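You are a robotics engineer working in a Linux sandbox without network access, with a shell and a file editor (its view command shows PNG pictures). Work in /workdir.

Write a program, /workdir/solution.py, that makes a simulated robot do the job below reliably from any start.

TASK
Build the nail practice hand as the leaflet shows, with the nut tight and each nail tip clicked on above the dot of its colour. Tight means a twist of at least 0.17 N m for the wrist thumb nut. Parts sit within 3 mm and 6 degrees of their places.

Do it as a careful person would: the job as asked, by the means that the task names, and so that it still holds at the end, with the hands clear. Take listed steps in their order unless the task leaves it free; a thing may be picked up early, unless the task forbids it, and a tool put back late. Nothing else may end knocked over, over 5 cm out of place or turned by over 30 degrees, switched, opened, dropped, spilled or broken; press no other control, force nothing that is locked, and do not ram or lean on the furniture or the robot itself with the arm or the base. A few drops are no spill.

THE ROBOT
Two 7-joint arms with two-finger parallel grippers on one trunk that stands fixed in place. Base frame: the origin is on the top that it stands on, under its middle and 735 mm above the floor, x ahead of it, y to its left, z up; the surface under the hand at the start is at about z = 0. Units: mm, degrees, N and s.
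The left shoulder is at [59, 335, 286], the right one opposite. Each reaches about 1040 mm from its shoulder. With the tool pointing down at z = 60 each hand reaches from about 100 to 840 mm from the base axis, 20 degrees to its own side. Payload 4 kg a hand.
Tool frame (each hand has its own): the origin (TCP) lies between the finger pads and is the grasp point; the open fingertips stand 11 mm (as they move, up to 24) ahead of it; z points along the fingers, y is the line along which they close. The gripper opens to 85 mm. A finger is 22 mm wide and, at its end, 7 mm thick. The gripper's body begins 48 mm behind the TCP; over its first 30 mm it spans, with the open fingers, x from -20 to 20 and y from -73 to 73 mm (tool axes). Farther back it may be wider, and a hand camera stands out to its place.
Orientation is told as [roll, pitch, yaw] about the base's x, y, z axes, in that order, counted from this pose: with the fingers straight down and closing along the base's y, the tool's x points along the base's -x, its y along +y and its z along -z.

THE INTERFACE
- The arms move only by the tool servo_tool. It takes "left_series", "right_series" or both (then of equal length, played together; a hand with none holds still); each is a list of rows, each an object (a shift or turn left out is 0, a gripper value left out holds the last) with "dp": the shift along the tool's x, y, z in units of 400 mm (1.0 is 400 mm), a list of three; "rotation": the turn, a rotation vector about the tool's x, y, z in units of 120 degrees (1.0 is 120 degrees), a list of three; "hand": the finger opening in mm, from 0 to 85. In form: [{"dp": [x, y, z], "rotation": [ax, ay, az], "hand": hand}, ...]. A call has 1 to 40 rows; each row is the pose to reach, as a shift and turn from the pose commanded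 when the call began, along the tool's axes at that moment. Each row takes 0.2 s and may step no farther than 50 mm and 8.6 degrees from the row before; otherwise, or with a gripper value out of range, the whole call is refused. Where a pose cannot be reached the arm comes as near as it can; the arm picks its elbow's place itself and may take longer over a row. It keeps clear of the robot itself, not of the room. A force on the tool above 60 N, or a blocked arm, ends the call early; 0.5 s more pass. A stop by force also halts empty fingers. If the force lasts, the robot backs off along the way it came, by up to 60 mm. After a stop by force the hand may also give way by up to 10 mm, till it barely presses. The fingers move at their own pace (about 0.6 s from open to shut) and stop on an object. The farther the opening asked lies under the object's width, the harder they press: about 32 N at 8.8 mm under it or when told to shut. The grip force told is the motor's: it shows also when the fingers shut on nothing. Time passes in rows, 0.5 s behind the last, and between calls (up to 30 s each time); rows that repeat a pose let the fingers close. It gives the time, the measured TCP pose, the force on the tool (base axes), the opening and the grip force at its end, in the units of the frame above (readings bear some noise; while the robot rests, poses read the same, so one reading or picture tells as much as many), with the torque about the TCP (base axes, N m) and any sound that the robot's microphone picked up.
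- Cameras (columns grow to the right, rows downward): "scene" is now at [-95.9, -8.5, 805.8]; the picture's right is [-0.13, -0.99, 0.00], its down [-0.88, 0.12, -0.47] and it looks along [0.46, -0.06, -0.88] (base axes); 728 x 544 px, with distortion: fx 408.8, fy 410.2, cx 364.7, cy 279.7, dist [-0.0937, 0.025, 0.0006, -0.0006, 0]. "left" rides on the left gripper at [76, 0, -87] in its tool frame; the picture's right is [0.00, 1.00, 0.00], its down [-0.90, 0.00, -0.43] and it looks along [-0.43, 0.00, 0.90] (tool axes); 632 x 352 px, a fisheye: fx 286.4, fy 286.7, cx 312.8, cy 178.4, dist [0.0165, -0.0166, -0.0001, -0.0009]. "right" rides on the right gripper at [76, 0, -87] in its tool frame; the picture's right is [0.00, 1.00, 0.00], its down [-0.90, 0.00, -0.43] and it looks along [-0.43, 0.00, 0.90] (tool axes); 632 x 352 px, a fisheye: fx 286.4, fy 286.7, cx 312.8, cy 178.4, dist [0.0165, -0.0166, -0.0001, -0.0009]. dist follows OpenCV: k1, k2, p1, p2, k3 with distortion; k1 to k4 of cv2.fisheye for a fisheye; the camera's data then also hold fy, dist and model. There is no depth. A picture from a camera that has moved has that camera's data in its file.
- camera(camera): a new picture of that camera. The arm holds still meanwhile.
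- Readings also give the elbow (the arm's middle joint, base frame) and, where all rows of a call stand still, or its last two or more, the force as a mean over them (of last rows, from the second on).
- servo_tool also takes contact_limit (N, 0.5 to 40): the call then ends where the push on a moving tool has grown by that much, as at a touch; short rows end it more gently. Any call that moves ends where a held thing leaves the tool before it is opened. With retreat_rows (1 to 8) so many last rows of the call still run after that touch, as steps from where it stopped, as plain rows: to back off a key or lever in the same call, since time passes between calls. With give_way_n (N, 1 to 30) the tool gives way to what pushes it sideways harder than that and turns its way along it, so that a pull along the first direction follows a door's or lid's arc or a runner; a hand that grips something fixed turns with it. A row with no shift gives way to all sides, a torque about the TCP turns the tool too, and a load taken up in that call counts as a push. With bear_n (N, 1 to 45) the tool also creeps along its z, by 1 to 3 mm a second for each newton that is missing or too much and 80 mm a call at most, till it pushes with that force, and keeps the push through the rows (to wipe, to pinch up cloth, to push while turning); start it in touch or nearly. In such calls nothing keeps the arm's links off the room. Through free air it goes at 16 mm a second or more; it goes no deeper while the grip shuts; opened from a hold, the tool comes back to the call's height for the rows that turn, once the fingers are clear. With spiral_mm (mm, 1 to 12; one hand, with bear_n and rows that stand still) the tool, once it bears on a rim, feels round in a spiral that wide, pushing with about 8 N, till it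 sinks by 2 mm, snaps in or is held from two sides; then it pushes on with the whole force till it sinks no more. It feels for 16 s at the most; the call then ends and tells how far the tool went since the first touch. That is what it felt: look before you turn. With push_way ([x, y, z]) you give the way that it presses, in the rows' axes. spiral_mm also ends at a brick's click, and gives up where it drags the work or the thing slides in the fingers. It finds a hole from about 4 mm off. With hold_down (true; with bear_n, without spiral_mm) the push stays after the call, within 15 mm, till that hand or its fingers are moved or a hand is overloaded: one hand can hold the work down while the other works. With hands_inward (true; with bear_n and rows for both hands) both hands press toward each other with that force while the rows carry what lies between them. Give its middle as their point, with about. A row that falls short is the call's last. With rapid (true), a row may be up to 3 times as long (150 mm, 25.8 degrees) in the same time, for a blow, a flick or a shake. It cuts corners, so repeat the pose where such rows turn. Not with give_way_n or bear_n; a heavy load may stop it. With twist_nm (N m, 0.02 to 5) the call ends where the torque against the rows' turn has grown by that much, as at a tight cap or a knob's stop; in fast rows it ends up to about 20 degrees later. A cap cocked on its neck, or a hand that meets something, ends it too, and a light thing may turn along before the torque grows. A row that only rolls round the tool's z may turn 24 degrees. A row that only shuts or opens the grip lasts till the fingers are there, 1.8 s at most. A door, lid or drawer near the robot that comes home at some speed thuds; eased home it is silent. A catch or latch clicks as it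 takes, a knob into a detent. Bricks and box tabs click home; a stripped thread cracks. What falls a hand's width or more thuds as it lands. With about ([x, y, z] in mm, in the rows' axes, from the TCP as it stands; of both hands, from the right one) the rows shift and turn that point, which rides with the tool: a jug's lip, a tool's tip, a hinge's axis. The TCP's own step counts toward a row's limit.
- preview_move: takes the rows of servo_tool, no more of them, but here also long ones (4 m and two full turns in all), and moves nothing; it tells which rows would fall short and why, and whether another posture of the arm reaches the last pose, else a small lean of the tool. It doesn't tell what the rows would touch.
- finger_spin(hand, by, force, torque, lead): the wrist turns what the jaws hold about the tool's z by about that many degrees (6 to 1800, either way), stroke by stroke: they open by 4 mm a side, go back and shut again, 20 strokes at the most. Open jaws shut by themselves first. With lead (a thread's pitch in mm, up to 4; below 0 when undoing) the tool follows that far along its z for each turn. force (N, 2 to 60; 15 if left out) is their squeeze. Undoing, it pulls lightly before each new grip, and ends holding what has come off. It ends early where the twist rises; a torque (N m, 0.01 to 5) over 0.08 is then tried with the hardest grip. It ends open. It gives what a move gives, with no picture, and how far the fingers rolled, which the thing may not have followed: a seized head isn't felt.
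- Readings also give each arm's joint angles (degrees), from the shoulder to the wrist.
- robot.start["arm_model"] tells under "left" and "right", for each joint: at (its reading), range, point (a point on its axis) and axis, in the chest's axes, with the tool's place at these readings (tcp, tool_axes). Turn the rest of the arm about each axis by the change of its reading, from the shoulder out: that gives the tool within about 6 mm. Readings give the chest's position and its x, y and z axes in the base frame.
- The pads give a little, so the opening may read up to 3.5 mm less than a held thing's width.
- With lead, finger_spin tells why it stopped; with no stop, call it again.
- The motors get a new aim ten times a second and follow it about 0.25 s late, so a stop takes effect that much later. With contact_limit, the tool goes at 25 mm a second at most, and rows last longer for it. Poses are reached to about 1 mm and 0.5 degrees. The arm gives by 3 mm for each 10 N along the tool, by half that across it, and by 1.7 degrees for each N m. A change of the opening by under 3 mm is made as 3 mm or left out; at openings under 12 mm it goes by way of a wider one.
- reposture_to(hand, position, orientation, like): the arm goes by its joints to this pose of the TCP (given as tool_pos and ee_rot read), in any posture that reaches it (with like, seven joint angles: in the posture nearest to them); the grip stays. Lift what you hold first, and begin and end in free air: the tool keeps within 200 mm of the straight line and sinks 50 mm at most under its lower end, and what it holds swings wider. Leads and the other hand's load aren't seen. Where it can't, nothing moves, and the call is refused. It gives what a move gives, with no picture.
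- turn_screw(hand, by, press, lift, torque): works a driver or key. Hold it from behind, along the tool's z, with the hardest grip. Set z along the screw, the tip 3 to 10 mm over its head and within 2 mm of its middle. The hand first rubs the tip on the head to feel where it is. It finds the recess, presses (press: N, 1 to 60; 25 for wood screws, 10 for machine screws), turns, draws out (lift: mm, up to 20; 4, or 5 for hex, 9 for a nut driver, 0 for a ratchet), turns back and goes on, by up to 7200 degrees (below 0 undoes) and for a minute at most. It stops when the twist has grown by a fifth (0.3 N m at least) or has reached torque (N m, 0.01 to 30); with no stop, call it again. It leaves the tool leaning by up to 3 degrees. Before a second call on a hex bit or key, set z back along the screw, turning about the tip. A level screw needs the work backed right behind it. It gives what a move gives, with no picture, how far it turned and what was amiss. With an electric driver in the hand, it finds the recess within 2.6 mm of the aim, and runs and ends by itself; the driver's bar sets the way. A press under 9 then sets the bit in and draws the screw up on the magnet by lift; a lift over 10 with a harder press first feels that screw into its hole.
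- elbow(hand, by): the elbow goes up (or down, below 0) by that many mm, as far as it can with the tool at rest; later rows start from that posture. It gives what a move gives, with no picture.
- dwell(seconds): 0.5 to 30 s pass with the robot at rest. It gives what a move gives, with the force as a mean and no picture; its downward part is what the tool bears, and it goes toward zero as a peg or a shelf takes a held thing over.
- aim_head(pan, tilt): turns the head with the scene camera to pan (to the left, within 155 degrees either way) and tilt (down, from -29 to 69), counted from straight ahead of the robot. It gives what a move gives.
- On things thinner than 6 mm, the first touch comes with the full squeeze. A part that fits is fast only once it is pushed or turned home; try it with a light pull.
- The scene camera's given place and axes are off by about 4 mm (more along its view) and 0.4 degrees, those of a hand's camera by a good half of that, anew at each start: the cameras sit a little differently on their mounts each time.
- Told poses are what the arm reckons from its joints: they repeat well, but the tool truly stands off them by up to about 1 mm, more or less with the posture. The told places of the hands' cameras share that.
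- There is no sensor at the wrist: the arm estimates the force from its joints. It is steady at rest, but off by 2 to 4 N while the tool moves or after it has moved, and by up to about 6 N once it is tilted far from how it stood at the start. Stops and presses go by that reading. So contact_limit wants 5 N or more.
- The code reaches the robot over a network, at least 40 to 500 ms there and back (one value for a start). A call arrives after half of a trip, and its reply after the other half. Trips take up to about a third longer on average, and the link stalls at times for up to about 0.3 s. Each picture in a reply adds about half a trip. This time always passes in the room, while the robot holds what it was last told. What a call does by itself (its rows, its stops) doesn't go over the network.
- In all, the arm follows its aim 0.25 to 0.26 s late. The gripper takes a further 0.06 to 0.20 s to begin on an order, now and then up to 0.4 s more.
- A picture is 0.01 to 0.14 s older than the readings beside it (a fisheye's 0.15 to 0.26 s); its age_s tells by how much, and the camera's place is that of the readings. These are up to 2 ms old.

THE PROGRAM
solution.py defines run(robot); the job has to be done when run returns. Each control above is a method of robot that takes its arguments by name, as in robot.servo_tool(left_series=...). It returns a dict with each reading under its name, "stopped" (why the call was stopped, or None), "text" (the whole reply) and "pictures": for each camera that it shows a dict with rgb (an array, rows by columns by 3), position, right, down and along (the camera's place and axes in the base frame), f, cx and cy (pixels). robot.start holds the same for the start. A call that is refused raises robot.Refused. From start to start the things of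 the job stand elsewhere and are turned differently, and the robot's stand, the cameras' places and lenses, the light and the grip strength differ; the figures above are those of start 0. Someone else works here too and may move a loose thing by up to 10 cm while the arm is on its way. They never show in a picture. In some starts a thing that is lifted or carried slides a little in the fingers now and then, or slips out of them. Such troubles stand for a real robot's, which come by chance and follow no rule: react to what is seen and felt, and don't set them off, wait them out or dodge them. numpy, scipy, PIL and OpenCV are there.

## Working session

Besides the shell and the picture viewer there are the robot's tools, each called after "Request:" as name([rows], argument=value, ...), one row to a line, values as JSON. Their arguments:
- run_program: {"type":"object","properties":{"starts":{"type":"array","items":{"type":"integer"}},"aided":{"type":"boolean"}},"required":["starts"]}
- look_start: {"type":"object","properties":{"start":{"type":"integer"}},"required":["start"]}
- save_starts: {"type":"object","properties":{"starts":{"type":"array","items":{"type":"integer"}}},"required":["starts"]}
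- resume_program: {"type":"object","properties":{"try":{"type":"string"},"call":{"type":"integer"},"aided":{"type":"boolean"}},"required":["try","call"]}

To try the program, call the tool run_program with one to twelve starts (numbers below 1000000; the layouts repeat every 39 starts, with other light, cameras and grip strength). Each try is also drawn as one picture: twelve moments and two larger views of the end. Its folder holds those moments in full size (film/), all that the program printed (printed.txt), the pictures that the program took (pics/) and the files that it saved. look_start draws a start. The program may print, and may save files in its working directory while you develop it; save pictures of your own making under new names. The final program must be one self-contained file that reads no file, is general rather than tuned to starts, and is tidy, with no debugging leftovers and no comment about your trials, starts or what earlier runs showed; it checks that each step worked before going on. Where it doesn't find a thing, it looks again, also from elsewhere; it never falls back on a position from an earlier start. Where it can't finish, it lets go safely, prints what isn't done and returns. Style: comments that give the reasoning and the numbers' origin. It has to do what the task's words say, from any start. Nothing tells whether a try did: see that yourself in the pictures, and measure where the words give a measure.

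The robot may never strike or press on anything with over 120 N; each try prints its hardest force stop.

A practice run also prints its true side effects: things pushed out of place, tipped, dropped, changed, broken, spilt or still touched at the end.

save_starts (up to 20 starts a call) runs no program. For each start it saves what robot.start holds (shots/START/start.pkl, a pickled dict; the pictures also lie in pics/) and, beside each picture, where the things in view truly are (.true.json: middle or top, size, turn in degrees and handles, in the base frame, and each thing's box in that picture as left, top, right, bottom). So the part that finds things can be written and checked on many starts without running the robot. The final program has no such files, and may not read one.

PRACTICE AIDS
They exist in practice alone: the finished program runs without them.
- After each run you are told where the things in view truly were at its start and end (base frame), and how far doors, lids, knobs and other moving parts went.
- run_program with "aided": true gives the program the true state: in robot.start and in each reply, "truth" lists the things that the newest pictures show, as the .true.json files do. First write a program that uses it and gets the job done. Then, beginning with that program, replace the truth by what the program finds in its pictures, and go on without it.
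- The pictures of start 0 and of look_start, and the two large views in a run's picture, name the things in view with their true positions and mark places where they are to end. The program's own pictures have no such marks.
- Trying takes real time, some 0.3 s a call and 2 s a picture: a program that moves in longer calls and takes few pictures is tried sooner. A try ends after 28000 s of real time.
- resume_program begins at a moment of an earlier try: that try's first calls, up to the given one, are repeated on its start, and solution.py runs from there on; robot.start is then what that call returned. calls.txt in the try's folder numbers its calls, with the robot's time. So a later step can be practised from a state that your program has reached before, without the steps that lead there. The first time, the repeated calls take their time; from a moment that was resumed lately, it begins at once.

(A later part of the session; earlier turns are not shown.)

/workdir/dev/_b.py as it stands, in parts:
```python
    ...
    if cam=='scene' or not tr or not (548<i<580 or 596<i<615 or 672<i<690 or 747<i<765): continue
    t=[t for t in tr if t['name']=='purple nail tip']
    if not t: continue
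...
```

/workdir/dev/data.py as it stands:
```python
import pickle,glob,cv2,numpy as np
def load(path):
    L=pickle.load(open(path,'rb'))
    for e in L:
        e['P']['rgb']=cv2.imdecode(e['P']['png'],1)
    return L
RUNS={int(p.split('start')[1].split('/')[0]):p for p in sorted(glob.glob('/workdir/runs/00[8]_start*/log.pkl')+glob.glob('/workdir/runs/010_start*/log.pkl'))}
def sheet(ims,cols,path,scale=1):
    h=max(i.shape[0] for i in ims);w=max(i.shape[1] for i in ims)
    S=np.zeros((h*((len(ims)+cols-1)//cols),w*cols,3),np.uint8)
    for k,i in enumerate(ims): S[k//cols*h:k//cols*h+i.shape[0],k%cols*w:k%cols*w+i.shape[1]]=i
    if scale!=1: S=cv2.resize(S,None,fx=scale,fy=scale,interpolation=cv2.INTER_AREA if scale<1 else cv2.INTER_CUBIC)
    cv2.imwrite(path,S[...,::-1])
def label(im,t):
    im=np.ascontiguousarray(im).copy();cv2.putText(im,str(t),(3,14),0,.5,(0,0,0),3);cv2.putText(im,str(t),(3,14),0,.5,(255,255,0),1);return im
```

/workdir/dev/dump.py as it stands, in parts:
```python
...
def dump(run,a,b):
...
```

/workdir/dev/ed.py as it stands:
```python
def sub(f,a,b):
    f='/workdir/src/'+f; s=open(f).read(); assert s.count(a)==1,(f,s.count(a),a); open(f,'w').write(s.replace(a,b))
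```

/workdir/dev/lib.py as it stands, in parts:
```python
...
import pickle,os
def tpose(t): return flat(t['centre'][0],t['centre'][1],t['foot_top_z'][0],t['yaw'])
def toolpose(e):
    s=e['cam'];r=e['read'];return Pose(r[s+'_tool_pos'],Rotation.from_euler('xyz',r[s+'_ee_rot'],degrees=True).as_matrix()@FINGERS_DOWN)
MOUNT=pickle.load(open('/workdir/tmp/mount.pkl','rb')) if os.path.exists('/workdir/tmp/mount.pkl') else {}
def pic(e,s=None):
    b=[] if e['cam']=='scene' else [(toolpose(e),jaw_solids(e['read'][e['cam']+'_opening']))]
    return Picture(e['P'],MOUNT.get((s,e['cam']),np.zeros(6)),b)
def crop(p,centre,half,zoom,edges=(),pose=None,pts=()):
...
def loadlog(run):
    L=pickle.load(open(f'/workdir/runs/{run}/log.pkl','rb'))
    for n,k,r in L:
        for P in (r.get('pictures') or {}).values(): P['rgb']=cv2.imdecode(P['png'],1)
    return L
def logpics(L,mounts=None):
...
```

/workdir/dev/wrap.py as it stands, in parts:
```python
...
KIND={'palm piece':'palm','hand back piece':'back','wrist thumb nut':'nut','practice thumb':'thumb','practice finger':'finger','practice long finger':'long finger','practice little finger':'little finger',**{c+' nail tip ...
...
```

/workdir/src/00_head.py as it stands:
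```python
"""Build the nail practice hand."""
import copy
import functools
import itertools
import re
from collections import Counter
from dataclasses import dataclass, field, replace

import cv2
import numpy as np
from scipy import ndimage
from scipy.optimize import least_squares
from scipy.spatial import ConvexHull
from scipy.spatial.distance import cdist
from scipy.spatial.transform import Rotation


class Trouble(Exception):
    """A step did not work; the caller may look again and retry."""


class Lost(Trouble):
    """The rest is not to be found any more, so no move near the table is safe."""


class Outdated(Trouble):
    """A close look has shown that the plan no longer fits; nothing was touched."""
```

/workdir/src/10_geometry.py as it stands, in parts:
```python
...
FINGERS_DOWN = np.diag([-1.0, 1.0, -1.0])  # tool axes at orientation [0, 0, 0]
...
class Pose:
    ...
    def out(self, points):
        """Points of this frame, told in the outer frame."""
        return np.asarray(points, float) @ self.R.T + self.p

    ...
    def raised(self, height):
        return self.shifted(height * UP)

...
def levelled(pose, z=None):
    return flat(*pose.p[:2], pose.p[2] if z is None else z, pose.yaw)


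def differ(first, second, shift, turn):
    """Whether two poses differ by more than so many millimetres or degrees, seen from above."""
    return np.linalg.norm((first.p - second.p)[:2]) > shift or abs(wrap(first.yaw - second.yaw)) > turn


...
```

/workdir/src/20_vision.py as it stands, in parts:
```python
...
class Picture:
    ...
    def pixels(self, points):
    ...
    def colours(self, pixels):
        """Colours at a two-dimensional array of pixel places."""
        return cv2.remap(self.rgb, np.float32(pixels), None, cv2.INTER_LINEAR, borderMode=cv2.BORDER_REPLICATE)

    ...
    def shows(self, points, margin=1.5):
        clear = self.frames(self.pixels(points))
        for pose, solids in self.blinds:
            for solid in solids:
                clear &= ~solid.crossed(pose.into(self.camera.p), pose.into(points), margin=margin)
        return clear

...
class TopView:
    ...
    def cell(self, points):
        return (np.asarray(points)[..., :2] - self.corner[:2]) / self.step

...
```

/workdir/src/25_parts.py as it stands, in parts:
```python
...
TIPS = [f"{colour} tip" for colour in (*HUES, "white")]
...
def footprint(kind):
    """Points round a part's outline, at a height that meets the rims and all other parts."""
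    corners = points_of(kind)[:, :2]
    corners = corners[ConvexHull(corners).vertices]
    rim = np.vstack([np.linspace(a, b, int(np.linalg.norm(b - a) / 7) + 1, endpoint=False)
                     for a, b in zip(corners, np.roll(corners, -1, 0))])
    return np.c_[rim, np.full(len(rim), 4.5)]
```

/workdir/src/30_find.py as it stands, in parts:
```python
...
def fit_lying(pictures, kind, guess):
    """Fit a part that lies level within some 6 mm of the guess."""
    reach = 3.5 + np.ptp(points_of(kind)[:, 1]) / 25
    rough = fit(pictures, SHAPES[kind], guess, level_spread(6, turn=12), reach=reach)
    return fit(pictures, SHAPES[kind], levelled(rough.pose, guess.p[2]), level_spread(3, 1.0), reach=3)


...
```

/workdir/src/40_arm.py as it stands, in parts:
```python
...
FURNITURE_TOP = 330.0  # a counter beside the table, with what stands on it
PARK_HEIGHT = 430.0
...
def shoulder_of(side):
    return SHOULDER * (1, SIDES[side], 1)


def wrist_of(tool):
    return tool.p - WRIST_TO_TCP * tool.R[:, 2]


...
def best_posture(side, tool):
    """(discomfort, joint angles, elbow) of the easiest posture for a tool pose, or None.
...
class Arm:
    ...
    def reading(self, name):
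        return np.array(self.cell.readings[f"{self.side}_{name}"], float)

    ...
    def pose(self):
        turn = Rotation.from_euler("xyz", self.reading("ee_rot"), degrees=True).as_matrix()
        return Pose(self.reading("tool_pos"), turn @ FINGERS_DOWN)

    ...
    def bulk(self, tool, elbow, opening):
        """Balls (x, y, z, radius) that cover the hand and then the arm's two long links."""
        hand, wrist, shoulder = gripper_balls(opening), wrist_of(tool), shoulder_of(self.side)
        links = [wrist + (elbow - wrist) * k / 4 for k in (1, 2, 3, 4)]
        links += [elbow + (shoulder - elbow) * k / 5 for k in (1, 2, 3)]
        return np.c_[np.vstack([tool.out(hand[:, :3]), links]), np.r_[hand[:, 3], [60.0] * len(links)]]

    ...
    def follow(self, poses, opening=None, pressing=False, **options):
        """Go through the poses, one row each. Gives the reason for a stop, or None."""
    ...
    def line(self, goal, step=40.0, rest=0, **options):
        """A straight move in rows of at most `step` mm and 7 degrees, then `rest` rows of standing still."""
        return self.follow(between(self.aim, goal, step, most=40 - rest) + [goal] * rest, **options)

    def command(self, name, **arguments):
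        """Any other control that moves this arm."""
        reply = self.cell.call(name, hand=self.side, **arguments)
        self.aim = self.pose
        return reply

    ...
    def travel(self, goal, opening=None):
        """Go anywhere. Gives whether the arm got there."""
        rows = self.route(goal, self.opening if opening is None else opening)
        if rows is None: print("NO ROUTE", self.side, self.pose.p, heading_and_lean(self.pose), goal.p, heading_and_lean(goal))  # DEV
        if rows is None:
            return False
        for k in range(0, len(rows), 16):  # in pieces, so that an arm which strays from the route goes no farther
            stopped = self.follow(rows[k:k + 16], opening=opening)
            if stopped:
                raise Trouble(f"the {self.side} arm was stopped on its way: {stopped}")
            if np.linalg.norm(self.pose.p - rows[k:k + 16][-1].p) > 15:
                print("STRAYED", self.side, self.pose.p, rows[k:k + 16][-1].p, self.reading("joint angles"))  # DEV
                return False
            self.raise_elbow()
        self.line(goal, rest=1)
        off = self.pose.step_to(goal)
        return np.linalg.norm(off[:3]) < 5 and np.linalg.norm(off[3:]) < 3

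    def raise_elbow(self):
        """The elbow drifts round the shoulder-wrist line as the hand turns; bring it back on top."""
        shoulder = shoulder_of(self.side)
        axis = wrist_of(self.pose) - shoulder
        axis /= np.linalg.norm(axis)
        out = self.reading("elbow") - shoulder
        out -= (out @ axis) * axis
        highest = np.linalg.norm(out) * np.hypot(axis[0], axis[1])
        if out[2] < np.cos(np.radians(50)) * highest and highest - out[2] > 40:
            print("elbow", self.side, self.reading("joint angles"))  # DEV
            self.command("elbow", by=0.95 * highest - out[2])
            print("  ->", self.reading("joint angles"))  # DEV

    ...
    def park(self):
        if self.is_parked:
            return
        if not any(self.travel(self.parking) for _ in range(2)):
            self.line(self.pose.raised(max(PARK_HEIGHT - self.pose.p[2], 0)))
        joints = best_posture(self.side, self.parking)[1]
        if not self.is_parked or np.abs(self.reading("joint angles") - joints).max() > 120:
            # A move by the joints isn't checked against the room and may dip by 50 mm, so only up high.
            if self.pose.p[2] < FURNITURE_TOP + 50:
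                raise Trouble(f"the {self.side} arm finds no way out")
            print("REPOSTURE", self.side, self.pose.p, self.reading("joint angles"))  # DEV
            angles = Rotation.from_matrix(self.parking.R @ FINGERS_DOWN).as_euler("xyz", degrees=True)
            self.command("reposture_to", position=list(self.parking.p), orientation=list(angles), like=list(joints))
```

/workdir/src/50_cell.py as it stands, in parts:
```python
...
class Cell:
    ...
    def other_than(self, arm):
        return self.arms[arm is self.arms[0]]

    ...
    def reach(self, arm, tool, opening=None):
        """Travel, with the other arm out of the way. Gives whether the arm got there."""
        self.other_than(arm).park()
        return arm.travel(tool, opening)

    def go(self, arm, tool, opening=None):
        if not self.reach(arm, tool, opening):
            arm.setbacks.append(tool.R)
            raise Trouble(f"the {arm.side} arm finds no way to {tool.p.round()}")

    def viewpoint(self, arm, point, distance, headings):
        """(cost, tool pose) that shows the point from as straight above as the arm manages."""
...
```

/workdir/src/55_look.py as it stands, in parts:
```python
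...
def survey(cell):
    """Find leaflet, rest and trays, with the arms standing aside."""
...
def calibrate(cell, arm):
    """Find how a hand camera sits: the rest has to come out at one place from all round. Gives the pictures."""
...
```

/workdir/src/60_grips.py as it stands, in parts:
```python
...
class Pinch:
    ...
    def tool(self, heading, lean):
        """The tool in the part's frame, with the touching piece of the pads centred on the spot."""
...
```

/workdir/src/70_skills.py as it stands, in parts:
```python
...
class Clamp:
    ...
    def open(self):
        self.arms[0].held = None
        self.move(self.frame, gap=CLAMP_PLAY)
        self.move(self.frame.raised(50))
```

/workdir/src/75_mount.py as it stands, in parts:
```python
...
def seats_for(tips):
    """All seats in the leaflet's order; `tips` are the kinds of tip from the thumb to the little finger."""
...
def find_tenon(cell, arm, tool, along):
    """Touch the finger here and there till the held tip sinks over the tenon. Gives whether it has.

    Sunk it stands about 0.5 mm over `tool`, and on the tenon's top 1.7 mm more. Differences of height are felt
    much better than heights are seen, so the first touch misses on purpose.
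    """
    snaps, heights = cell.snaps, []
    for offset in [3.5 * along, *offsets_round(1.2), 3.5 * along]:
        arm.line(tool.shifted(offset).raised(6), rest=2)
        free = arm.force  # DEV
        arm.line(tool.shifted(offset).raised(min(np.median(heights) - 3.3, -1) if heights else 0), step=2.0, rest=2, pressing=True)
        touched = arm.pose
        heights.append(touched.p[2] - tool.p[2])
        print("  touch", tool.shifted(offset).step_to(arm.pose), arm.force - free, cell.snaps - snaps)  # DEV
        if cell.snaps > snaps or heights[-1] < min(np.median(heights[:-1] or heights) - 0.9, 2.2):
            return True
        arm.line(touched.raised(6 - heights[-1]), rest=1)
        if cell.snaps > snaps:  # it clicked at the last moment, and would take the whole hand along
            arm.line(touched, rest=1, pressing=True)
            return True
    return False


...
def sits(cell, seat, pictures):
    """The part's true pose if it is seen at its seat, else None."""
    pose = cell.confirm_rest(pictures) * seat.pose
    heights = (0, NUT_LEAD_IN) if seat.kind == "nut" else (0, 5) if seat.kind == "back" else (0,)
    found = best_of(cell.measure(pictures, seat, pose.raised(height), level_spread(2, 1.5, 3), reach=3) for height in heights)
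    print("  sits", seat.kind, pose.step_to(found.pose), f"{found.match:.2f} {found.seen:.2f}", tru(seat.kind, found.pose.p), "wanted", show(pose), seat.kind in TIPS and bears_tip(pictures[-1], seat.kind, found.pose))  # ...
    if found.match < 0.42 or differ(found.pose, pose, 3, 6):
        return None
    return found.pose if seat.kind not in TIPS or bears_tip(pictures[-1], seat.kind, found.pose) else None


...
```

```bash
cd /workdir; awk '/== pink tip/{p=1} /== purple tip/{p=0} p' runs/021_start19/printed.txt | grep -vE '^  (rest|stock|colour|tray|at grip)|^survey|^search' | cut -c1-150 | head -64; grep -n 'not on its seat' -B8 runs/021_start15/printed.txt | grep -E '^[0-9]+-  \[' | head -5 | cut -c1-60; grep -n '^59[0-9]' runs/021_start18/calls.txt | cut -c1-80
```

```text
== pink tip 434
-- mount pink tip [('right', [130.0, -20.0])] None 434
  ways 0.615 0.338
  located pink tip [312.8  32.    4.6] yaw 39.5 tilt 0.0 0.95 1.00 0.34 T[313, 32] z4 yaw 39 tilt 0
  ground -1.4 [-0.2  0.7  1.8] 4.6
  gripped 14.0 30.0 [ 1.1 -0.2  0.  -0.  -0.  -0.3] 0.79
  base long finger [ 1.2  0.6 -0.  -0.  -0.   0.9] 0.74 0.53 T[437, 248] z26 yaw -179 tilt 0 [436.9 249.8  25.8] yaw -178.2 tilt 0.0
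  in hand [-0.2 -0.6  0. ] [ 0.   0.  -0.2] 0.91 0.63 0.37 [437.6 291.3  70.2] yaw -179.3 tilt 0.1 T[437, 291] z71 yaw -179 tilt 0
  in hand [-0.2 -0.8  0. ] [ 0.   0.  -0.8] 0.92 0.61 0.33 [437.7 291.3  70.2] yaw -179.9 tilt 0.1 T[437, 291] z71 yaw -179 tilt 0
  touch [-0.2  1.3  0.9 -0.1 -0.2  0.4] [-1.5  2.7  0.3] 0
  touch [-0.2  0.1  0.7  0.1  0.   0.2] [-1.  -2.1  5.8] 0
  touch [ 0.3 -0.5  0.7 -0.1  0.1  0.2] [-3.1 -4.3  5.7] 0
  touch [ 0.4  0.9  0.2  0.1 -0.1 -0.3] [ 0.3 -1.1  4.8] 0
  touch [ 0.1 -0.3  0.6 -0.2  0.   0.2] [-1.4 -2.5  5.1] 0
  touch [0.7 0.9 2.  0.1 0.  0.2] [-0.7 -2.   7. ] 0
  touch [ 0.5  0.9  2.2  0.2 -0.1  0.2] [ 0.9 -2.3  4.4] 0
  touch [ 0.6  0.7  0.3  0.2 -0.1  0.1] [0.1 0.1 4.2] 0
  touch [ 0.8  0.3  1.6  0.4 -0.3  0.1] [1.  0.2 6.2] 0
  touch [ 0.4  0.4  2.1  0.3 -0.2 -0. ] [-0.7 -0.1  6.3] 0
  touch [0.3 1.4 0.5 0.3 0.  0.1] [1.6 0.8 3.9] 0
Trying again: the pink tip finds no tenon, and may be the wrong way round.
  in hand [0.5 0.1 0. ] [-0.  -0.   0.1] 0.84 0.50 0.43 [313.7  31.3  42.8] yaw -140.5 tilt 0.0 T[313, 32] z43 yaw 39 tilt 1
  in hand [0.4 0.1 0. ] [-0.  -0.1  0.5] 0.84 0.53 0.43 [313.7  31.3  42.8] yaw -140.2 tilt 0.1 T[313, 32] z43 yaw 39 tilt 1
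  sits pink tip [ 0.2 -2.3  0.4  0.   0.  -1. ] 0.38 1.00 T[313, 33] z4 yaw 39 tilt 0 wanted [436.5 291.9  36.7] yaw -179.1 tilt 0.0 False
-- carry pink tip [('right', [130.0, -30.0])] [312.1   3.3   4. ] yaw -120.1 tilt 0.0 511
  located pink tip [312.8  32.9   4.2] yaw -135.5 tilt 0.0 0.81 0.91 0.42 T[313, 33] z4 yaw 39 tilt 0
  ground -1.0 [0.4 1.9 3.1] 4.2
  gripped 14.4 29.6 [ 0.4 -0.1  0.  -0.  -0.  -0.5] 0.49
  in hand [ 0.7 -0.   0. ] [-0.  -0.  -0.2] 0.85 0.64 0.38 [313.    2.7  44. ] yaw -120.3 tilt 0.1 T[312, 3] z45 yaw 55 tilt 0
  in hand [0.6 0.  0. ] [-0.  -0.2 -0.8] 0.80 0.69 0.40 [313.    2.7  44. ] yaw -120.9 tilt 0.2 T[312, 3] z45 yaw 55 tilt 0
-- mount pink tip [('left', [-30.0, 0.0])] None 535
  located pink tip [312.5   2.8   4.5] yaw -125.2 tilt 0.0 0.80 1.00 0.50 T[312, 4] z4 yaw 55 tilt 0
  ground -0.4 [0.3 0.  8.9] 4.5
  gripped 14.0 29.6 [-0.1 -0.1  0.   0.   0.   0.8] 0.77
  base long finger [ 1.  -0.6  0.6  0.   0.   0.7] 0.91 0.52 T[437, 248] z26 yaw -178 tilt 0 [438.  248.2  26.4] yaw -178.4 tilt 0.0
  in hand [ 1.1 -0.3  0. ] [ 0.  -0.  -0.1] 0.66 0.50 0.51 [436.7 292.7  69.9] yaw -179.2 tilt 0.3 T[435, 293] z70 yaw 1 tilt 1
  in hand [ 1.1 -0.4  0. ] [-0.  -0.2 -0. ] 0.64 0.52 0.51 [436.8 292.7  69.9] yaw -179.2 tilt 0.3 T[435, 293] z70 yaw 1 tilt 1
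  touch [-0.2 -0.1  2.6  0.1 -0.2 -0.1] [-1.8  0.1  4.8] 0
  touch [ 0.   0.5  2.4 -0.1  0.1 -0.1] [-2.6 -0.7  9.5] 0
  touch [-0.3  0.2  2.5 -0.1  0.1 -0.1] [-1.   0.6  7.5] 0
  touch [-0.2  0.1  2.6 -0.1  0.1 -0.1] [-2.7 -0.3 10.8] 0
  touch [ 0.  -0.   2.4 -0.1  0.1 -0.1] [-0.3  0.5  7.5] 0
  touch [ 0.6  0.3  2.3  0.1 -0.3 -0.1] [-1.9 -0.5  8.2] 0
  touch [-0.4  0.1  2.2 -0.1  0.1 -0.2] [-1.2 -0.1  7.9] 0
  touch [-0.2  0.7  2.4  0.1 -0.3 -0.1] [-1.9 -1.7  7.5] 0
  touch [ 0.1  0.   2.2  0.1 -0.4 -0.1] [-2.6  0.1  8.4] 0
  touch [ 0.3  0.   2.4 -0.1  0.1 -0.1] [-1.3  0.1  7.9] 0
  touch [ 0.4  0.   2.2 -0.1  0.1 -0.1] [-1.7 -0.2  7.7] 0
Trying again: the pink tip finds no tenon, and may be the wrong way round.
  in hand [-1.   0.6  0. ] [-0.  -0.   0.2] 0.84 0.51 0.47 [314.    1.9  44.4] yaw 55.0 tilt 0.1 T[313, 3] z44 yaw 55 tilt 2
  in hand [-1.   0.7  0. ] [ 0.  -0.4  0.8] 0.90 0.49 0.39 [313.9   1.7  44.4] yaw 55.7 tilt 0.4 T[313, 3] z44 yaw 55 tilt 2
  sits pink tip [ 0.3 -2.4  0.4  0.   0.  -0.8] 0.41 1.00 T[312, 3] z4 yaw 54 tilt 0 wanted [436.4 292.   36.6] yaw -179.1 tilt 0.0 False
-- mount pink tip [('left', [-35.0, 0.0])] None 612
  located pink tip [313.2   2.5   4.1] yaw 54.7 tilt 0.0 0.95 1.00 0.34 T[312, 3] z4 yaw 54 tilt 0
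  ground -0.5 [-0.2 -0.3  8.4] 4.1
  gripped 14.0 29.6 [ 0.1 -0.1  0.   0.   0.   0.5] 0.88
  base long finger [ 1.2 -0.8  0.1  0.  -0.   0.7] 0.86 0.50 T[437, 248] z26 yaw -178 tilt 0 [438.2 248.3  25.9] yaw -178.4 tilt 0.0
  in hand [1.  0.1 0. ] [-0.  -0.  -0.2] 0.87 0.51 0.37 [437.1 291.6  70.1] yaw -179.2 tilt 0.0 T[436, 291] z70 yaw -180 tilt 0
  in hand [1.  0.1 0. ] [ 0.  -0.1 -0.8] 0.89 0.49 0.38 [437.1 291.6  70.1] yaw -179.7 tilt 0.1 T[436, 291] z70 yaw -180 tilt 0
  touch [ 0.1 -0.2  2.5 -0.1  0.  -0. ] [-0.5 -0.4  5.8] 0
  touch [-0.2  0.3  0.7 -0.1 -0.1  0.1] [-0.6 -0.8  4.2] 0
  push [436.6 291.8  61.9] [-2.7 -1.1 13. ] 0
  [639] servo_tool heard: snap
  push [436.4 292.   60.8] [-3.8 -1.  15.1] 1
423-  [490] servo_tool hardest press of base, trunk or arm s
424-  [491] servo_tool hardest press of base, trunk or arm s
425-  [492] servo_tool hardest press of base, trunk or arm s
426-  [494] servo_tool hardest press of base, trunk or arm s
427-  [495] servo_tool hardest press of base, trunk or arm s
590:590 1318.8 s camera
591:591 1321.1 s servo_tool
592:592 1322.2 s servo_tool
593:593 1322.5 s camera
594:594 1326.4 s servo_tool
595:595 1327.6 s servo_tool
596:596 1327.8 s camera
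597:597 1333.1 s servo_tool
598:598 1335.3 s servo_tool
599:599 1336.4 s servo_tool
```

```bash
cd /workdir/dev; export OMP_NUM_THREADS=1 OPENBLAS_NUM_THREADS=1; cp -r ../src ../tmp/src_bak_0730; cat > _a.py <<'E'
from ed import sub
# ---- arms
sub('40_arm.py','''        return np.c_[np.vstack([tool.out(hand[:, :3]), links]), np.r_[hand[:, 3], [60.0] * len(links)]]''',
'''        return np.c_[np.vstack([tool.out(hand[:, :3]), links]), np.r_[hand[:, 3], [60.0] * 3, [72.0] * 4]]''')
sub('40_arm.py','''        for k in range(0, len(rows), 16):  # in pieces, so that an arm which strays from the route goes no farther
            stopped = self.follow(rows[k:k + 16], opening=opening)
            if stopped:
                raise Trouble(f"the {self.side} arm was stopped on its way: {stopped}")
            if np.linalg.norm(self.pose.p - rows[k:k + 16][-1].p) > 15:
                print("STRAYED", self.side, self.pose.p, rows[k:k + 16][-1].p, self.reading("joint angles"))  # DEV
                return False
            self.raise_elbow()
''','''        while rows:  # in pieces, so that neither the hand nor the elbow strays far from the route
            count = next((max(k, 4) for k, row in enumerate(rows[:16]) if self.is_stretched(row)), 16)
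            piece, rows = rows[:count], rows[count:]
            stopped = self.follow(piece, opening=opening)
            if stopped:
                raise Trouble(f"the {self.side} arm was stopped on its way: {stopped}")
            if np.linalg.norm(self.pose.p - piece[-1].p) > 15:
                print("STRAYED", self.side, self.pose.p, piece[-1].p, self.reading("joint angles"))  # DEV
                return False
            self.raise_elbow()
''')
sub('40_arm.py','''    def raise_elbow(self):
''','''    def is_stretched(self, tool):
        """Reaching so far, the elbow lies low over the leaflet, and it swings most as the hand turns."""
        wrist = wrist_of(tool)
        return np.linalg.norm(wrist - shoulder_of(self.side)) > 620 and wrist[2] < 520

    @property
    def is_twisted(self):
        """A wrist that passes near the straight may end bent the other way, and then its joints soon run out."""
        return self.reading("joint angles")[5] < -45

    def raise_elbow(self):
''')
sub('40_arm.py','''        if out[2] < np.cos(np.radians(50)) * highest and highest - out[2] > 40:
            print("elbow", self.side, self.reading("joint angles"))  # DEV
            self.command("elbow", by=0.95 * highest - out[2])
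''','''        swivel, sag = (30, 10) if self.is_stretched(self.pose) else (50, 40)
        if out[2] < np.cos(np.radians(swivel)) * highest and highest - out[2] > sag:
            print("elbow", self.side, self.reading("joint angles"))  # DEV
            self.command("elbow", by=0.97 * highest - out[2])
''')
sub('40_arm.py','''        if self.is_parked:
            return
        if not any(self.travel(self.parking) for _ in range(2)):
            self.line(self.pose.raised(max(PARK_HEIGHT - self.pose.p[2], 0)))
        joints = best_posture(self.side, self.parking)[1]
        if not self.is_parked or np.abs(self.reading("joint angles") - joints).max() > 120:
            # A move by the joints isn't checked against the room and may dip by 50 mm, so only up high.
            if self.pose.p[2] < FURNITURE_TOP + 50:
                raise Trouble(f"the {self.side} arm finds no way out")
            print("REPOSTURE", self.side, self.pose.p, self.reading("joint angles"))  # DEV
            angles = Rotation.from_matrix(self.parking.R @ FINGERS_DOWN).as_euler("xyz", degrees=True)
            self.command("reposture_to", position=list(self.parking.p), orientation=list(angles), like=list(joints))
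''','''        """Stand aside, with the joints unwound."""
        if not self.is_parked and not any(self.travel(self.parking) for _ in range(2)):
            self.line(self.pose.raised(max(PARK_HEIGHT - self.pose.p[2], 0)))
        joints = best_posture(self.side, self.parking)[1]
        angles = Rotation.from_matrix(self.parking.R @ FINGERS_DOWN).as_euler("xyz", degrees=True)
        for _ in range(3):  # the robot's own search for a way doesn't always succeed
            unwound = self.is_parked and np.abs(self.reading("joint angles") - joints).max() < 120
            # A move by the joints isn't checked against the room and may dip by 50 mm, so only up high.
            if unwound or self.pose.p[2] < FURNITURE_TOP + 50:
                break
            print("REPOSTURE", self.side, self.pose.p, self.reading("joint angles"))  # DEV
            with contextlib.suppress(Trouble):
                self.command("reposture_to", position=list(self.parking.p), orientation=list(angles), like=list(joints))
        if not self.is_parked:
            raise Trouble(f"the {self.side} arm finds no way out")
''')
sub('00_head.py','import copy\n','import contextlib\nimport copy\n')
sub('50_cell.py','''        self.other_than(arm).park()
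        return arm.travel(tool, opening)
''','''        self.other_than(arm).park()
        for _ in range(2):
            if arm.is_twisted:
                arm.park()
            arrived = arm.travel(tool, opening)
            if not arm.is_twisted:
                break
        return arrived
''')
# ---- tips
sub('75_mount.py','''heights[-1] < min(np.median(heights[:-1] or heights) - 0.9, 2.2):''','''heights[-1] < np.clip(max(heights) - 1.1, 1.1, 2.2):''')
sub('75_mount.py','''    if found.match < 0.42 or differ(found.pose, pose, 3, 6):
''','''    if found.match < 0.42 or differ(found.pose, pose, 3, 20 if seat.kind in TIPS else 6):  # unclicked, a tip can turn
''')
E
python3 _a.py; cat > resume.py <<'E'


def prepare(cell):
    for arm in cell.arms:
        arm.line(arm.pose.raised(max(PARK_HEIGHT - arm.pose.p[2], 0))) if arm.pose.p[2] > 200 else arm.line(arm.pose.raised(100))
    cell.seats = seats_for(["red tip", "white tip", "pink tip", "purple tip", "teal tip"])
    cell.built = [s for s in cell.seats if s.kind not in TODO]
    for s in cell.built: s.fast = s.kind not in UNFAST
    cell.stock_taken = True
    survey(cell)
    for arm in cell.arms: calibrate(cell, arm)
    cell.seats = [s for s in cell.seats if s.kind not in SKIP]
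E
sed -n 1,84p ../src/55_look.py; grep -n '^49[0-9]\|^48[5-9]' ../runs/021_start15/calls.txt | cut -c1-60 | tr '\n' ';'
```

```text
# --------------------------------------------------------------------------
# Looking round: the head's camera finds the large things, the hands' cameras the parts
# --------------------------------------------------------------------------
HEAD_AIMS = [(25, 58), (-25, 58), (0, 45), (0, 66)]  # pan and tilt, where the first picture doesn't do


def scene_pictures(cell):
    yield Picture(cell.robot.camera(camera="scene")["pictures"]["scene"])
    if cell.rest is None:  # the arms hid other things when they stood at their start
        yield Picture(cell.robot.start["pictures"]["scene"])
    for pan, tilt in HEAD_AIMS:
        cell.call("aim_head", pan=pan, tilt=tilt)
        yield Picture(cell.robot.camera(camera="scene")["pictures"]["scene"])


def survey(cell):
    """Find leaflet, rest and trays, with the arms standing aside."""
    for arm in cell.arms:
        arm.park()
    built = [Solid(seat.pose.out(solid.points), solid.tint, solid.weight)
             for seat in cell.built if seat.kind not in TIPS for solid in SHAPES[seat.kind]]
    leaflet, best = (0.0, None), {}
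    for picture in scene_pictures(cell):
        leaflet = max(leaflet, find_leaflet(picture), key=lambda found: found[0])
        picture = picture.behind([(leaflet[1], SHAPES["leaflet"])] if leaflet[0] > 0.8 else [])
        rest = best_of([find_rest(picture, SHAPES["rest"] + built), *best.get("rest", [])])
        best = {kind: [best_of([found, *best.get(kind, [])])]
                for kind, found in {"rest": rest, **find_trays(picture, rest.pose)}.items()}
        print("survey", round(leaflet[0], 2), {k: (show(v[0].pose), round(v[0].match, 2)) for k, v in best.items()})  # DEV
        # Wrong finds score under 0.7 for the leaflet and about 0.5 for the others.
        if leaflet[0] > 0.8 and rest.match > 0.7 and all(found.match > 0.58 for found, in best.values()):
            break
    if leaflet[0] < 0.6 or min(found.match for found, in best.values()) < 0.45:
        raise Trouble("the leaflet, the rest or a tray is not to be seen")
    cell.leaflet, rough = leaflet[1], {kind: levelled(found.pose, 0) for kind, (found,) in best.items()}
    rest = rough.pop("rest")
    # This camera is good to 20 mm only, so what the hands' cameras have measured stands unless it has moved.
    if cell.rest is None or differ(cell.rest, rest, 22, 5):
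        cell.rest = rest
    known = {tray.kind: tray for tray in cell.trays if not differ(tray.pose, rough[tray.kind], 30, 180)}
    cell.trays = [known.get(kind, Part(kind, pose, score=0.0)) for kind, pose in rough.items()]
    cell.mark_bounds()


def calibrate(cell, arm):
    """Find how a hand camera sits: the rest has to come out at one place from all round. Gives the pictures."""
    outward, views = bearing(cell.rest.p - shoulder_of(arm.side)), []
    for turn in (-110, -40, 40, 110):
        headings = outward + turn + np.array([0, -15, 15])
        tool = cell.viewpoint(arm, cell.rest.out((0, -25, REST_TOP)), 215, headings)[1]
        if tool and cell.reach(arm, tool, WIDE_OPEN):
            views.append(cell.check_rest([cell.photo(arm)]))
    sets = [found.edges[0] for found in views if not differ(found.pose, cell.rest, 12, 2)]
    if len(views) < 2:  # out of this arm's reach, which then has little use for its camera
        return []
    if len(sets) < 2:
        raise Trouble("the rest has been moved")
    # The plate's edge is blurred by its shadow, so the dots count more.
    weights = np.concatenate([edges.weights * np.where(edges.pieces == 0, 0.3, 1) for edges in sets])

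    def rest_at(x):
        return cell.rest.nudged(np.r_[x[6:8], 0, 0, 0, x[8]])

    def misses(x):  # the mounts are off by about 2 mm and 0.2 degrees, and each posture by 0.4 mm
        found = []
        for edges, shift in zip(sets, x[9:].reshape(-1, 3)):
            edges.picture.remount(x[:6])
            found.append(edges.misses(rest_at(x).shifted(shift)))
        return np.r_[np.concatenate(found) * np.sqrt(weights) / 0.5, x[:3] / 2, x[3:6] / 0.2, x[9:] / 0.4]

    x = least_squares(misses, np.zeros(9 + 3 * len(sets)), loss="soft_l1", x_scale=0.1).x
    arm.mount, cell.rest = x[:6], rest_at(x)
    print("mount", arm.side, len(sets), x[:9].round(2))  # DEV
    return [edges.picture for edges in sets]


def read_dots(cell, pictures):
    """The kind of tip for each digit. Each colour is there once, which settles red against pink."""
    gaps = []
    for *_, dot in DIGITS:
        points = cell.rest.out(circle(*dot, REST_TOP, 1.8, 8))
        colours = [picture.colours(picture.pixels(points)[None])[0] for picture in pictures
485:485 1112.5 s servo_tool;486:486 1113.9 s servo_tool;487:487 1115.3 s servo_tool;488:488 1115.4 s camera;489:489 1120.6 s servo_tool;490:490 1121.5 s servo_tool;491:491 1122.5 s servo_tool;492:492 1122.6 s camera;493:493 1124.3 s servo_tool;494:494 1125.4 s servo_tool;495:495 1125.5 s camera;496:496 1129.6 s servo_tool;497:497 1133.0 s servo_tool;498:498 1134.1 s servo_tool;499:499 1134.2 s camera;
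```

```bash
cd /workdir/dev; export OMP_NUM_THREADS=1 OPENBLAS_NUM_THREADS=1; grep -n -A8 '^def oblong\|^def circle\|^def prism' ../src/20_vision.py | grep -v '^[0-9]*-$' | head -36; grep -n -A6 'def colours' ../src/20_vision.py; cat > t_socket.py <<'E'
from lib import *
def socket_depth(picture,pose):
    ring=np.array([(x,y,0) for x,y in ((1,-.6),(1,0),(1,.6),(-1,-.6),(-1,0),(-1,.6),(-.5,1),(.5,1),(-.5,-1),(.5,-1))])
    spots=np.array([(x,y,8.0) for x in (-1,0,1) for y in np.arange(-7,7.1,1)])[:,None]
    inner,outer=(picture.colours(picture.pixels(pose.out(spots+ring*size))).mean(-1) for size in ((1.6,2.8,0),(4.2,5.8,0)))
    return np.percentile(inner/outer,80,axis=1).min()
out=[]
for f in sorted(glob.glob('/workdir/runs/02[01]_*/log.pkl')):
    run=f.split('/')[-2];L=loadlog(run)
    for i,cam,p,tr,read in logpics(L):
        if cam=='scene' or not tr: continue
        for t in tr:
            if 'nail tip' not in t['name'] or t['foot_top_z'][0]>6 or read[cam+'_opening']<18: continue
            c=np.array(t['centre'],float);d=p.camera.p-c
            if np.linalg.norm(d)<190 and np.linalg.norm((np.array(read[cam+'_tool_pos'])-c)[:2])<90 and p.shows(tpose(t).out(footprint('red tip'))).all():
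                fnd=fit_lying([p],KIND[t['name']] if 'KIND' in globals() else t['name'].replace(' nail',''),tpose(t))
                out.append((round(socket_depth(p,levelled(fnd.pose,t['foot_top_z'][0])),2),t['tilt'],t['name'][:4],run,i,round(np.degrees(np.arccos(d[2]/np.linalg.norm(d))))))
    del L
pickle.dump(out,open('/workdir/tmp/socket.pkl','wb'))
print(len(out));print([o for o in sorted(out) if o[1]>90][:14]);print([o for o in sorted(out) if o[1]<90][:12])
E
timeout 560 python3 t_socket.py | sed 's/np.float[0-9]*//g'
```

```text
60:def circle(x, y, z, radius, count=24):
61-    return np.array([(x, y, z) + radius * toward(angle) for angle in np.arange(count) * 360 / count])
64:def prism(outline, bottom, top):
65-    return np.array([(x, y, z) for x, y, *_ in outline for z in (bottom, top)])
68:def oblong(x, y, width, length, corner=0.0):
69-    """Outline of a rectangle with rounded corners."""
70-    arcs = np.array([toward(angle)[:2] for angle in range(9, 360, 18)])
71-    return (x, y) + corner * arcs + np.sign(arcs) * (width / 2 - corner, length / 2 - corner)
74-def jaw_solids(opening):
75-    """The jaws as the hand camera sees them, in the tool frame."""
76-    tip, inner = fingertip_reach(opening), opening / 2
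119:    def colours(self, pixels):
120-        """Colours at a two-dimensional array of pixel places."""
121-        return cv2.remap(self.rgb, np.float32(pixels), None, cv2.INTER_LINEAR, borderMode=cv2.BORDER_REPLICATE)
122-
123-    def frames(self, pixels, margin=3):
124-        inside = ((pixels > margin) & (pixels < np.array(self.rgb.shape[1::-1]) - 1 - margin)).all(-1)
125-        if self.fisheye:  # black beyond the lens's circle
305
[((0.43), 180, 'purp', '021_start18', 755, 1), ((0.47), 180, 'purp', '021_start18', 600, 0), ((0.52), 180, 'purp', '021_start18', 676, 2), ((0.55), 180, 'purp', '021_start18', 758, 26), ((0.6), 180, 'purp', '021_start18', 679, 26), ((0.73), 180, 'purp', '021_start18', 603, 27), ((0.9), 180, 'whit', '020_start2', 573, 0), ((0.9), 180, 'whit', '020_start2', 576, 27)]
[((0.89), 0, 'purp', '020_start1', 783, 5), ((0.89), 0, 'purp', '020_start1', 887, 28), ((0.91), 0, 'red ', '020_start2', 406, 18), ((0.91), 0, 'red ', '020_start4', 370, 0), ((0.91), 0, 'teal', '020_start25', 559, 27), ((0.92), 0, 'red ', '020_start6', 422, 1), ((0.92), 0, 'red ', '021_start18', 409, 27), ((0.94), 0, 'teal', '020_start0', 1152, 49), ((0.94), 0, 'teal', '021_start9', 588, 15), ((0.95), 0, 'purp', '020_start8', 500, 41), ((0.95), 0, 'red ', '020_start3', 346, 1), ((0.95), 0, 'red ', '021_start12', 309, 0)]
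```

```bash
cd /workdir/dev; export OMP_NUM_THREADS=1 OPENBLAS_NUM_THREADS=1; cat > _b.py <<'E'
from lib import *
L=loadlog('020_start2');ims=[]
for i,cam,p,tr,read in logpics(L):
    if cam=='scene' or not tr: continue
    t=[t for t in tr if t['name']=='white nail tip']
    if not t: continue
    c=np.array(t[0]['centre'],float)
    if p.shows(c[None]).all() and np.linalg.norm(p.camera.p-c)<230 and i>440:
        im=crop(p,c,22,240);cv2.putText(im,f"{i} t{t[0]['tilt']} y{t[0]['yaw']:.0f} z{t[0]['foot_top_z'][0]:.0f}",(3,14),0,.5,(255,0,0),1);ims.append(im)
print(len(ims));ims=ims[:18]
while len(ims)%6: ims.append(ims[0]*0)
cv2.imwrite('/workdir/tmp/v.png',np.vstack([np.hstack(ims[k:k+6]) for k in range(0,len(ims),6)])[...,::-1])
E
python3 _b.py; grep -E 'Trying|slipped|^--.*white' ../runs/020_start2/printed.txt | cut -c1-120 | head; grep -c slipped ../runs/02[01]*/printed.txt | tr '\n' ' ' | sed 's/..\/runs\///g; s/\/printed.txt//g'
```

```text
23
Trying again: servo_tool was refused: row 1 steps farther than a row can; nothing moved.
-- slide white tip [('right', [60.0, 0.0])] [ 92.6 106.7   0. ] yaw 60.0 tilt 0.0 490
-- mount white tip [('right', [151.0, -10.0])] None 506
Trying again: the white tip has slipped out of the jaws.
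Trying again: the white tip is not on its seat.
-- mount white tip [('right', [-117.0, 0.0])] None 566
Trying again: the white tip finds no tenon, and may be the wrong way round.
Trying again: the white tip is not on its seat.
Trying again: the white tip doesn't click on.
Trying again: the white tip is not on its seat.
020_start0:0 020_start1:1 020_start14:0 020_start16:0 020_start17:0 020_start2:1 020_start25:0 020_start3:0 020_start4:0 020_start5:0 020_start6:0 020_start8:1 021_start11:0 021_start12:0 021_start13:0 021_start15:0 021_start18:2 021_start19:0 021_start7:0 021_start9:0 
```

View /workdir/tmp/v.png

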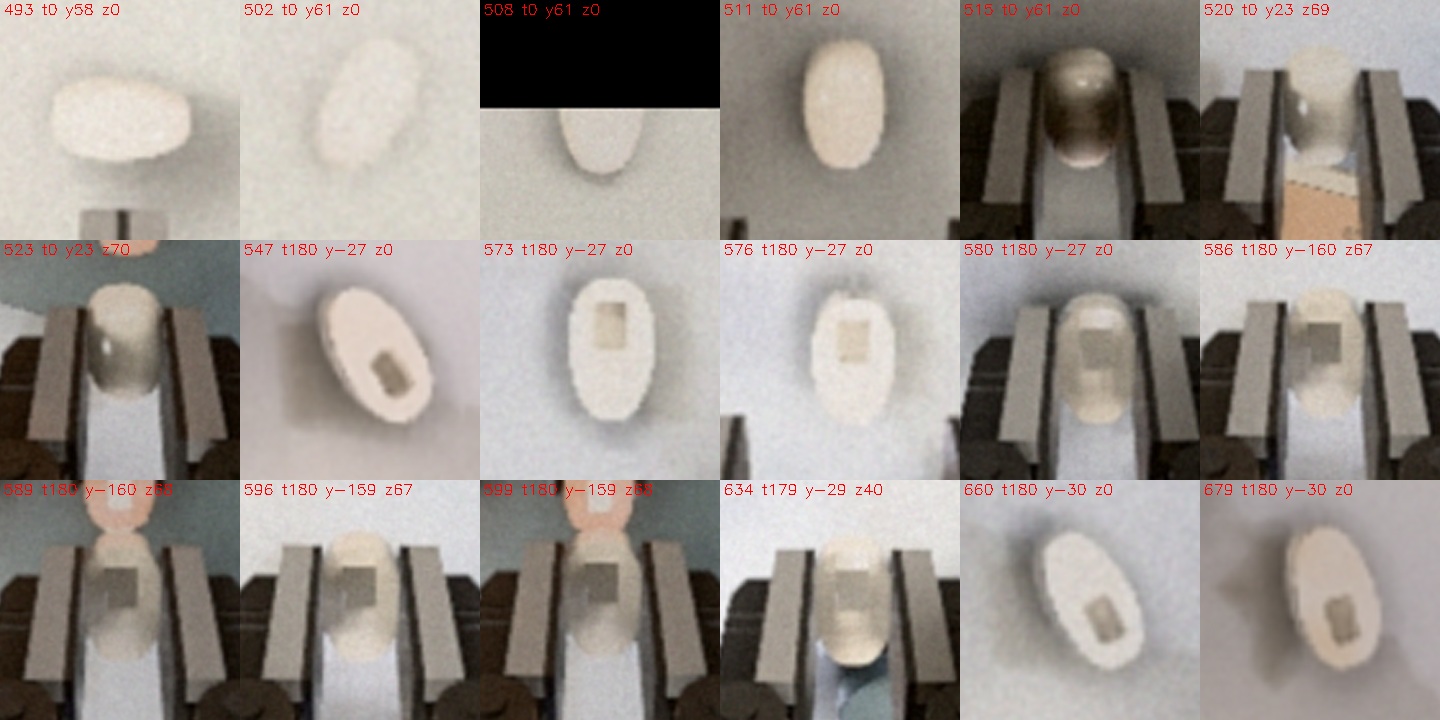

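```bash
cd /workdir/dev; export OMP_NUM_THREADS=1 OPENBLAS_NUM_THREADS=1; grep -B4 -m1 'REFUSED' ../runs/020_start2/printed.txt | cut -c1-260; grep -c 'REFUSED servo' ../runs/021*/printed.txt | cut -d: -f2 | tr '\n' ' '; cat > t_socket.py <<'E'
from lib import *
ring=np.array([(x,y,0) for x,y in ((1,-.6),(1,0),(1,.6),(-1,-.6),(-1,0),(-1,.6),(-.5,1),(.5,1),(-.5,-1),(.5,-1))])
def sd(picture,pose,a,b,red,pc):
    spots=np.array([(x,y,8.0) for x in (-1,-.5,0,.5,1) for y in np.arange(-7,7.1,.5)])[:,None]
    inner,outer=(red(picture.colours(picture.pixels(pose.out(spots+ring*size))),-1) for size in (a,b))
    return round(float(np.percentile(inner/outer,pc,axis=1).min()),2)
V=[((1.6,2.8,0),(4.2,5.8,0),np.mean,80),((1.9,3.2,0),(3.7,5.2,0),np.mean,80),((1.9,3.2,0),(3.7,5.2,0),np.mean,100),((1.6,2.8,0),(4.2,5.8,0),np.mean,100),((1.6,2.8,0),(4.2,5.8,0),np.min,100),((1.6,2.8,0),(4.2,5.8,0),np.max,100)]
out=[];keys={(o[3],o[4]) for o in pickle.load(open('/workdir/tmp/socket.pkl','rb'))}|{('020_start2',i) for i in (547,660,679)}
for f in sorted(glob.glob('/workdir/runs/02[01]_*/log.pkl')):
    run=f.split('/')[-2];L=loadlog(run)
    for i,cam,p,tr,read in logpics(L):
        if (run,i) not in keys: continue
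        for t in tr:
            if 'nail tip' not in t['name'] or t['foot_top_z'][0]>6: continue
            c=np.array(t['centre'],float);d=p.camera.p-c
            if np.linalg.norm(d)<(230 if t['tilt']>90 else 190) and p.shows(tpose(t).out(footprint('red tip'))).all():
                fnd=fit_lying([p],t['name'].replace(' nail',''),tpose(t))
                out.append(([sd(p,levelled(fnd.pose,t['foot_top_z'][0]),*v) for v in V],t['tilt']>90,t['name'][:4],run,i))
    del L
print()
for o in out:
    if o[1]: print(o)
for w in (0,1):
    A=np.array([o[0] for o in out if not o[1] and (o[2]=='whit')==w]);print(w,len(A),np.sort(A,0)[:3].tolist())
E
timeout 560 python3 t_socket.py
```

```text
  push [899.2 -63.6  35.5] [-0.8  1.4  8.5] 0
  push [900.1 -63.3  35.2] [-1.9  0.3 10.5] 0
  pressed [ 3.9  0.6  0.6  0.5 -0.7 -0.2] [-1.9  0.3 10.5]
  [278] servo_tool stopped in row 4 (right hand): the held thing left the tool; the commanded pose is now the measured one
REFUSED servo_tool row 1 steps farther than a row can; nothing moved
0 0 0 0 0 0 0 0 
([0.65, 0.72, 0.79, 0.71, 0.67, 0.75], True, 'whit', '020_start2', 547)
([0.9, 0.9, 0.92, 0.9, 0.85, 0.94], True, 'whit', '020_start2', 573)
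([0.9, 0.91, 0.92, 0.91, 0.87, 0.95], True, 'whit', '020_start2', 576)
([0.78, 0.8, 0.83, 0.79, 0.76, 0.82], True, 'whit', '020_start2', 660)
([0.74, 0.78, 0.78, 0.77, 0.72, 0.8], True, 'whit', '020_start2', 679)
([0.45, 0.48, 0.57, 0.48, 0.26, 0.56], True, 'purp', '021_start18', 600)
([0.73, 0.75, 0.79, 0.74, 0.67, 0.8], True, 'purp', '021_start18', 603)
([0.51, 0.51, 0.55, 0.55, 0.33, 0.62], True, 'purp', '021_start18', 676)
([0.59, 0.61, 0.62, 0.61, 0.59, 0.62], True, 'purp', '021_start18', 679)
([0.42, 0.43, 0.46, 0.44, 0.17, 0.52], True, 'purp', '021_start18', 755)
([0.54, 0.56, 0.58, 0.57, 0.52, 0.59], True, 'purp', '021_start18', 758)
0 284 [[0.87, 0.89, 0.96, 0.91, 0.61, 0.91], [0.88, 0.91, 0.97, 0.95, 0.67, 0.99], [0.89, 0.93, 0.97, 0.96, 0.67, 1.0]]
1 52 [[1.0, 0.99, 1.0, 1.0, 1.0, 1.0], [1.0, 0.99, 1.0, 1.0, 1.0, 1.0], [1.0, 1.0, 1.0, 1.0, 1.0, 1.0]]/workdir/dev/t_socket.py:6: RuntimeWarning: divide by zero encountered in divide
  return round(float(np.percentile(inner/outer,pc,axis=1).min()),2)
numpy/lib/_function_base_impl.py:4671: RuntimeWarning: invalid value encountered in subtract
  diff_b_a = subtract(b, a)
```

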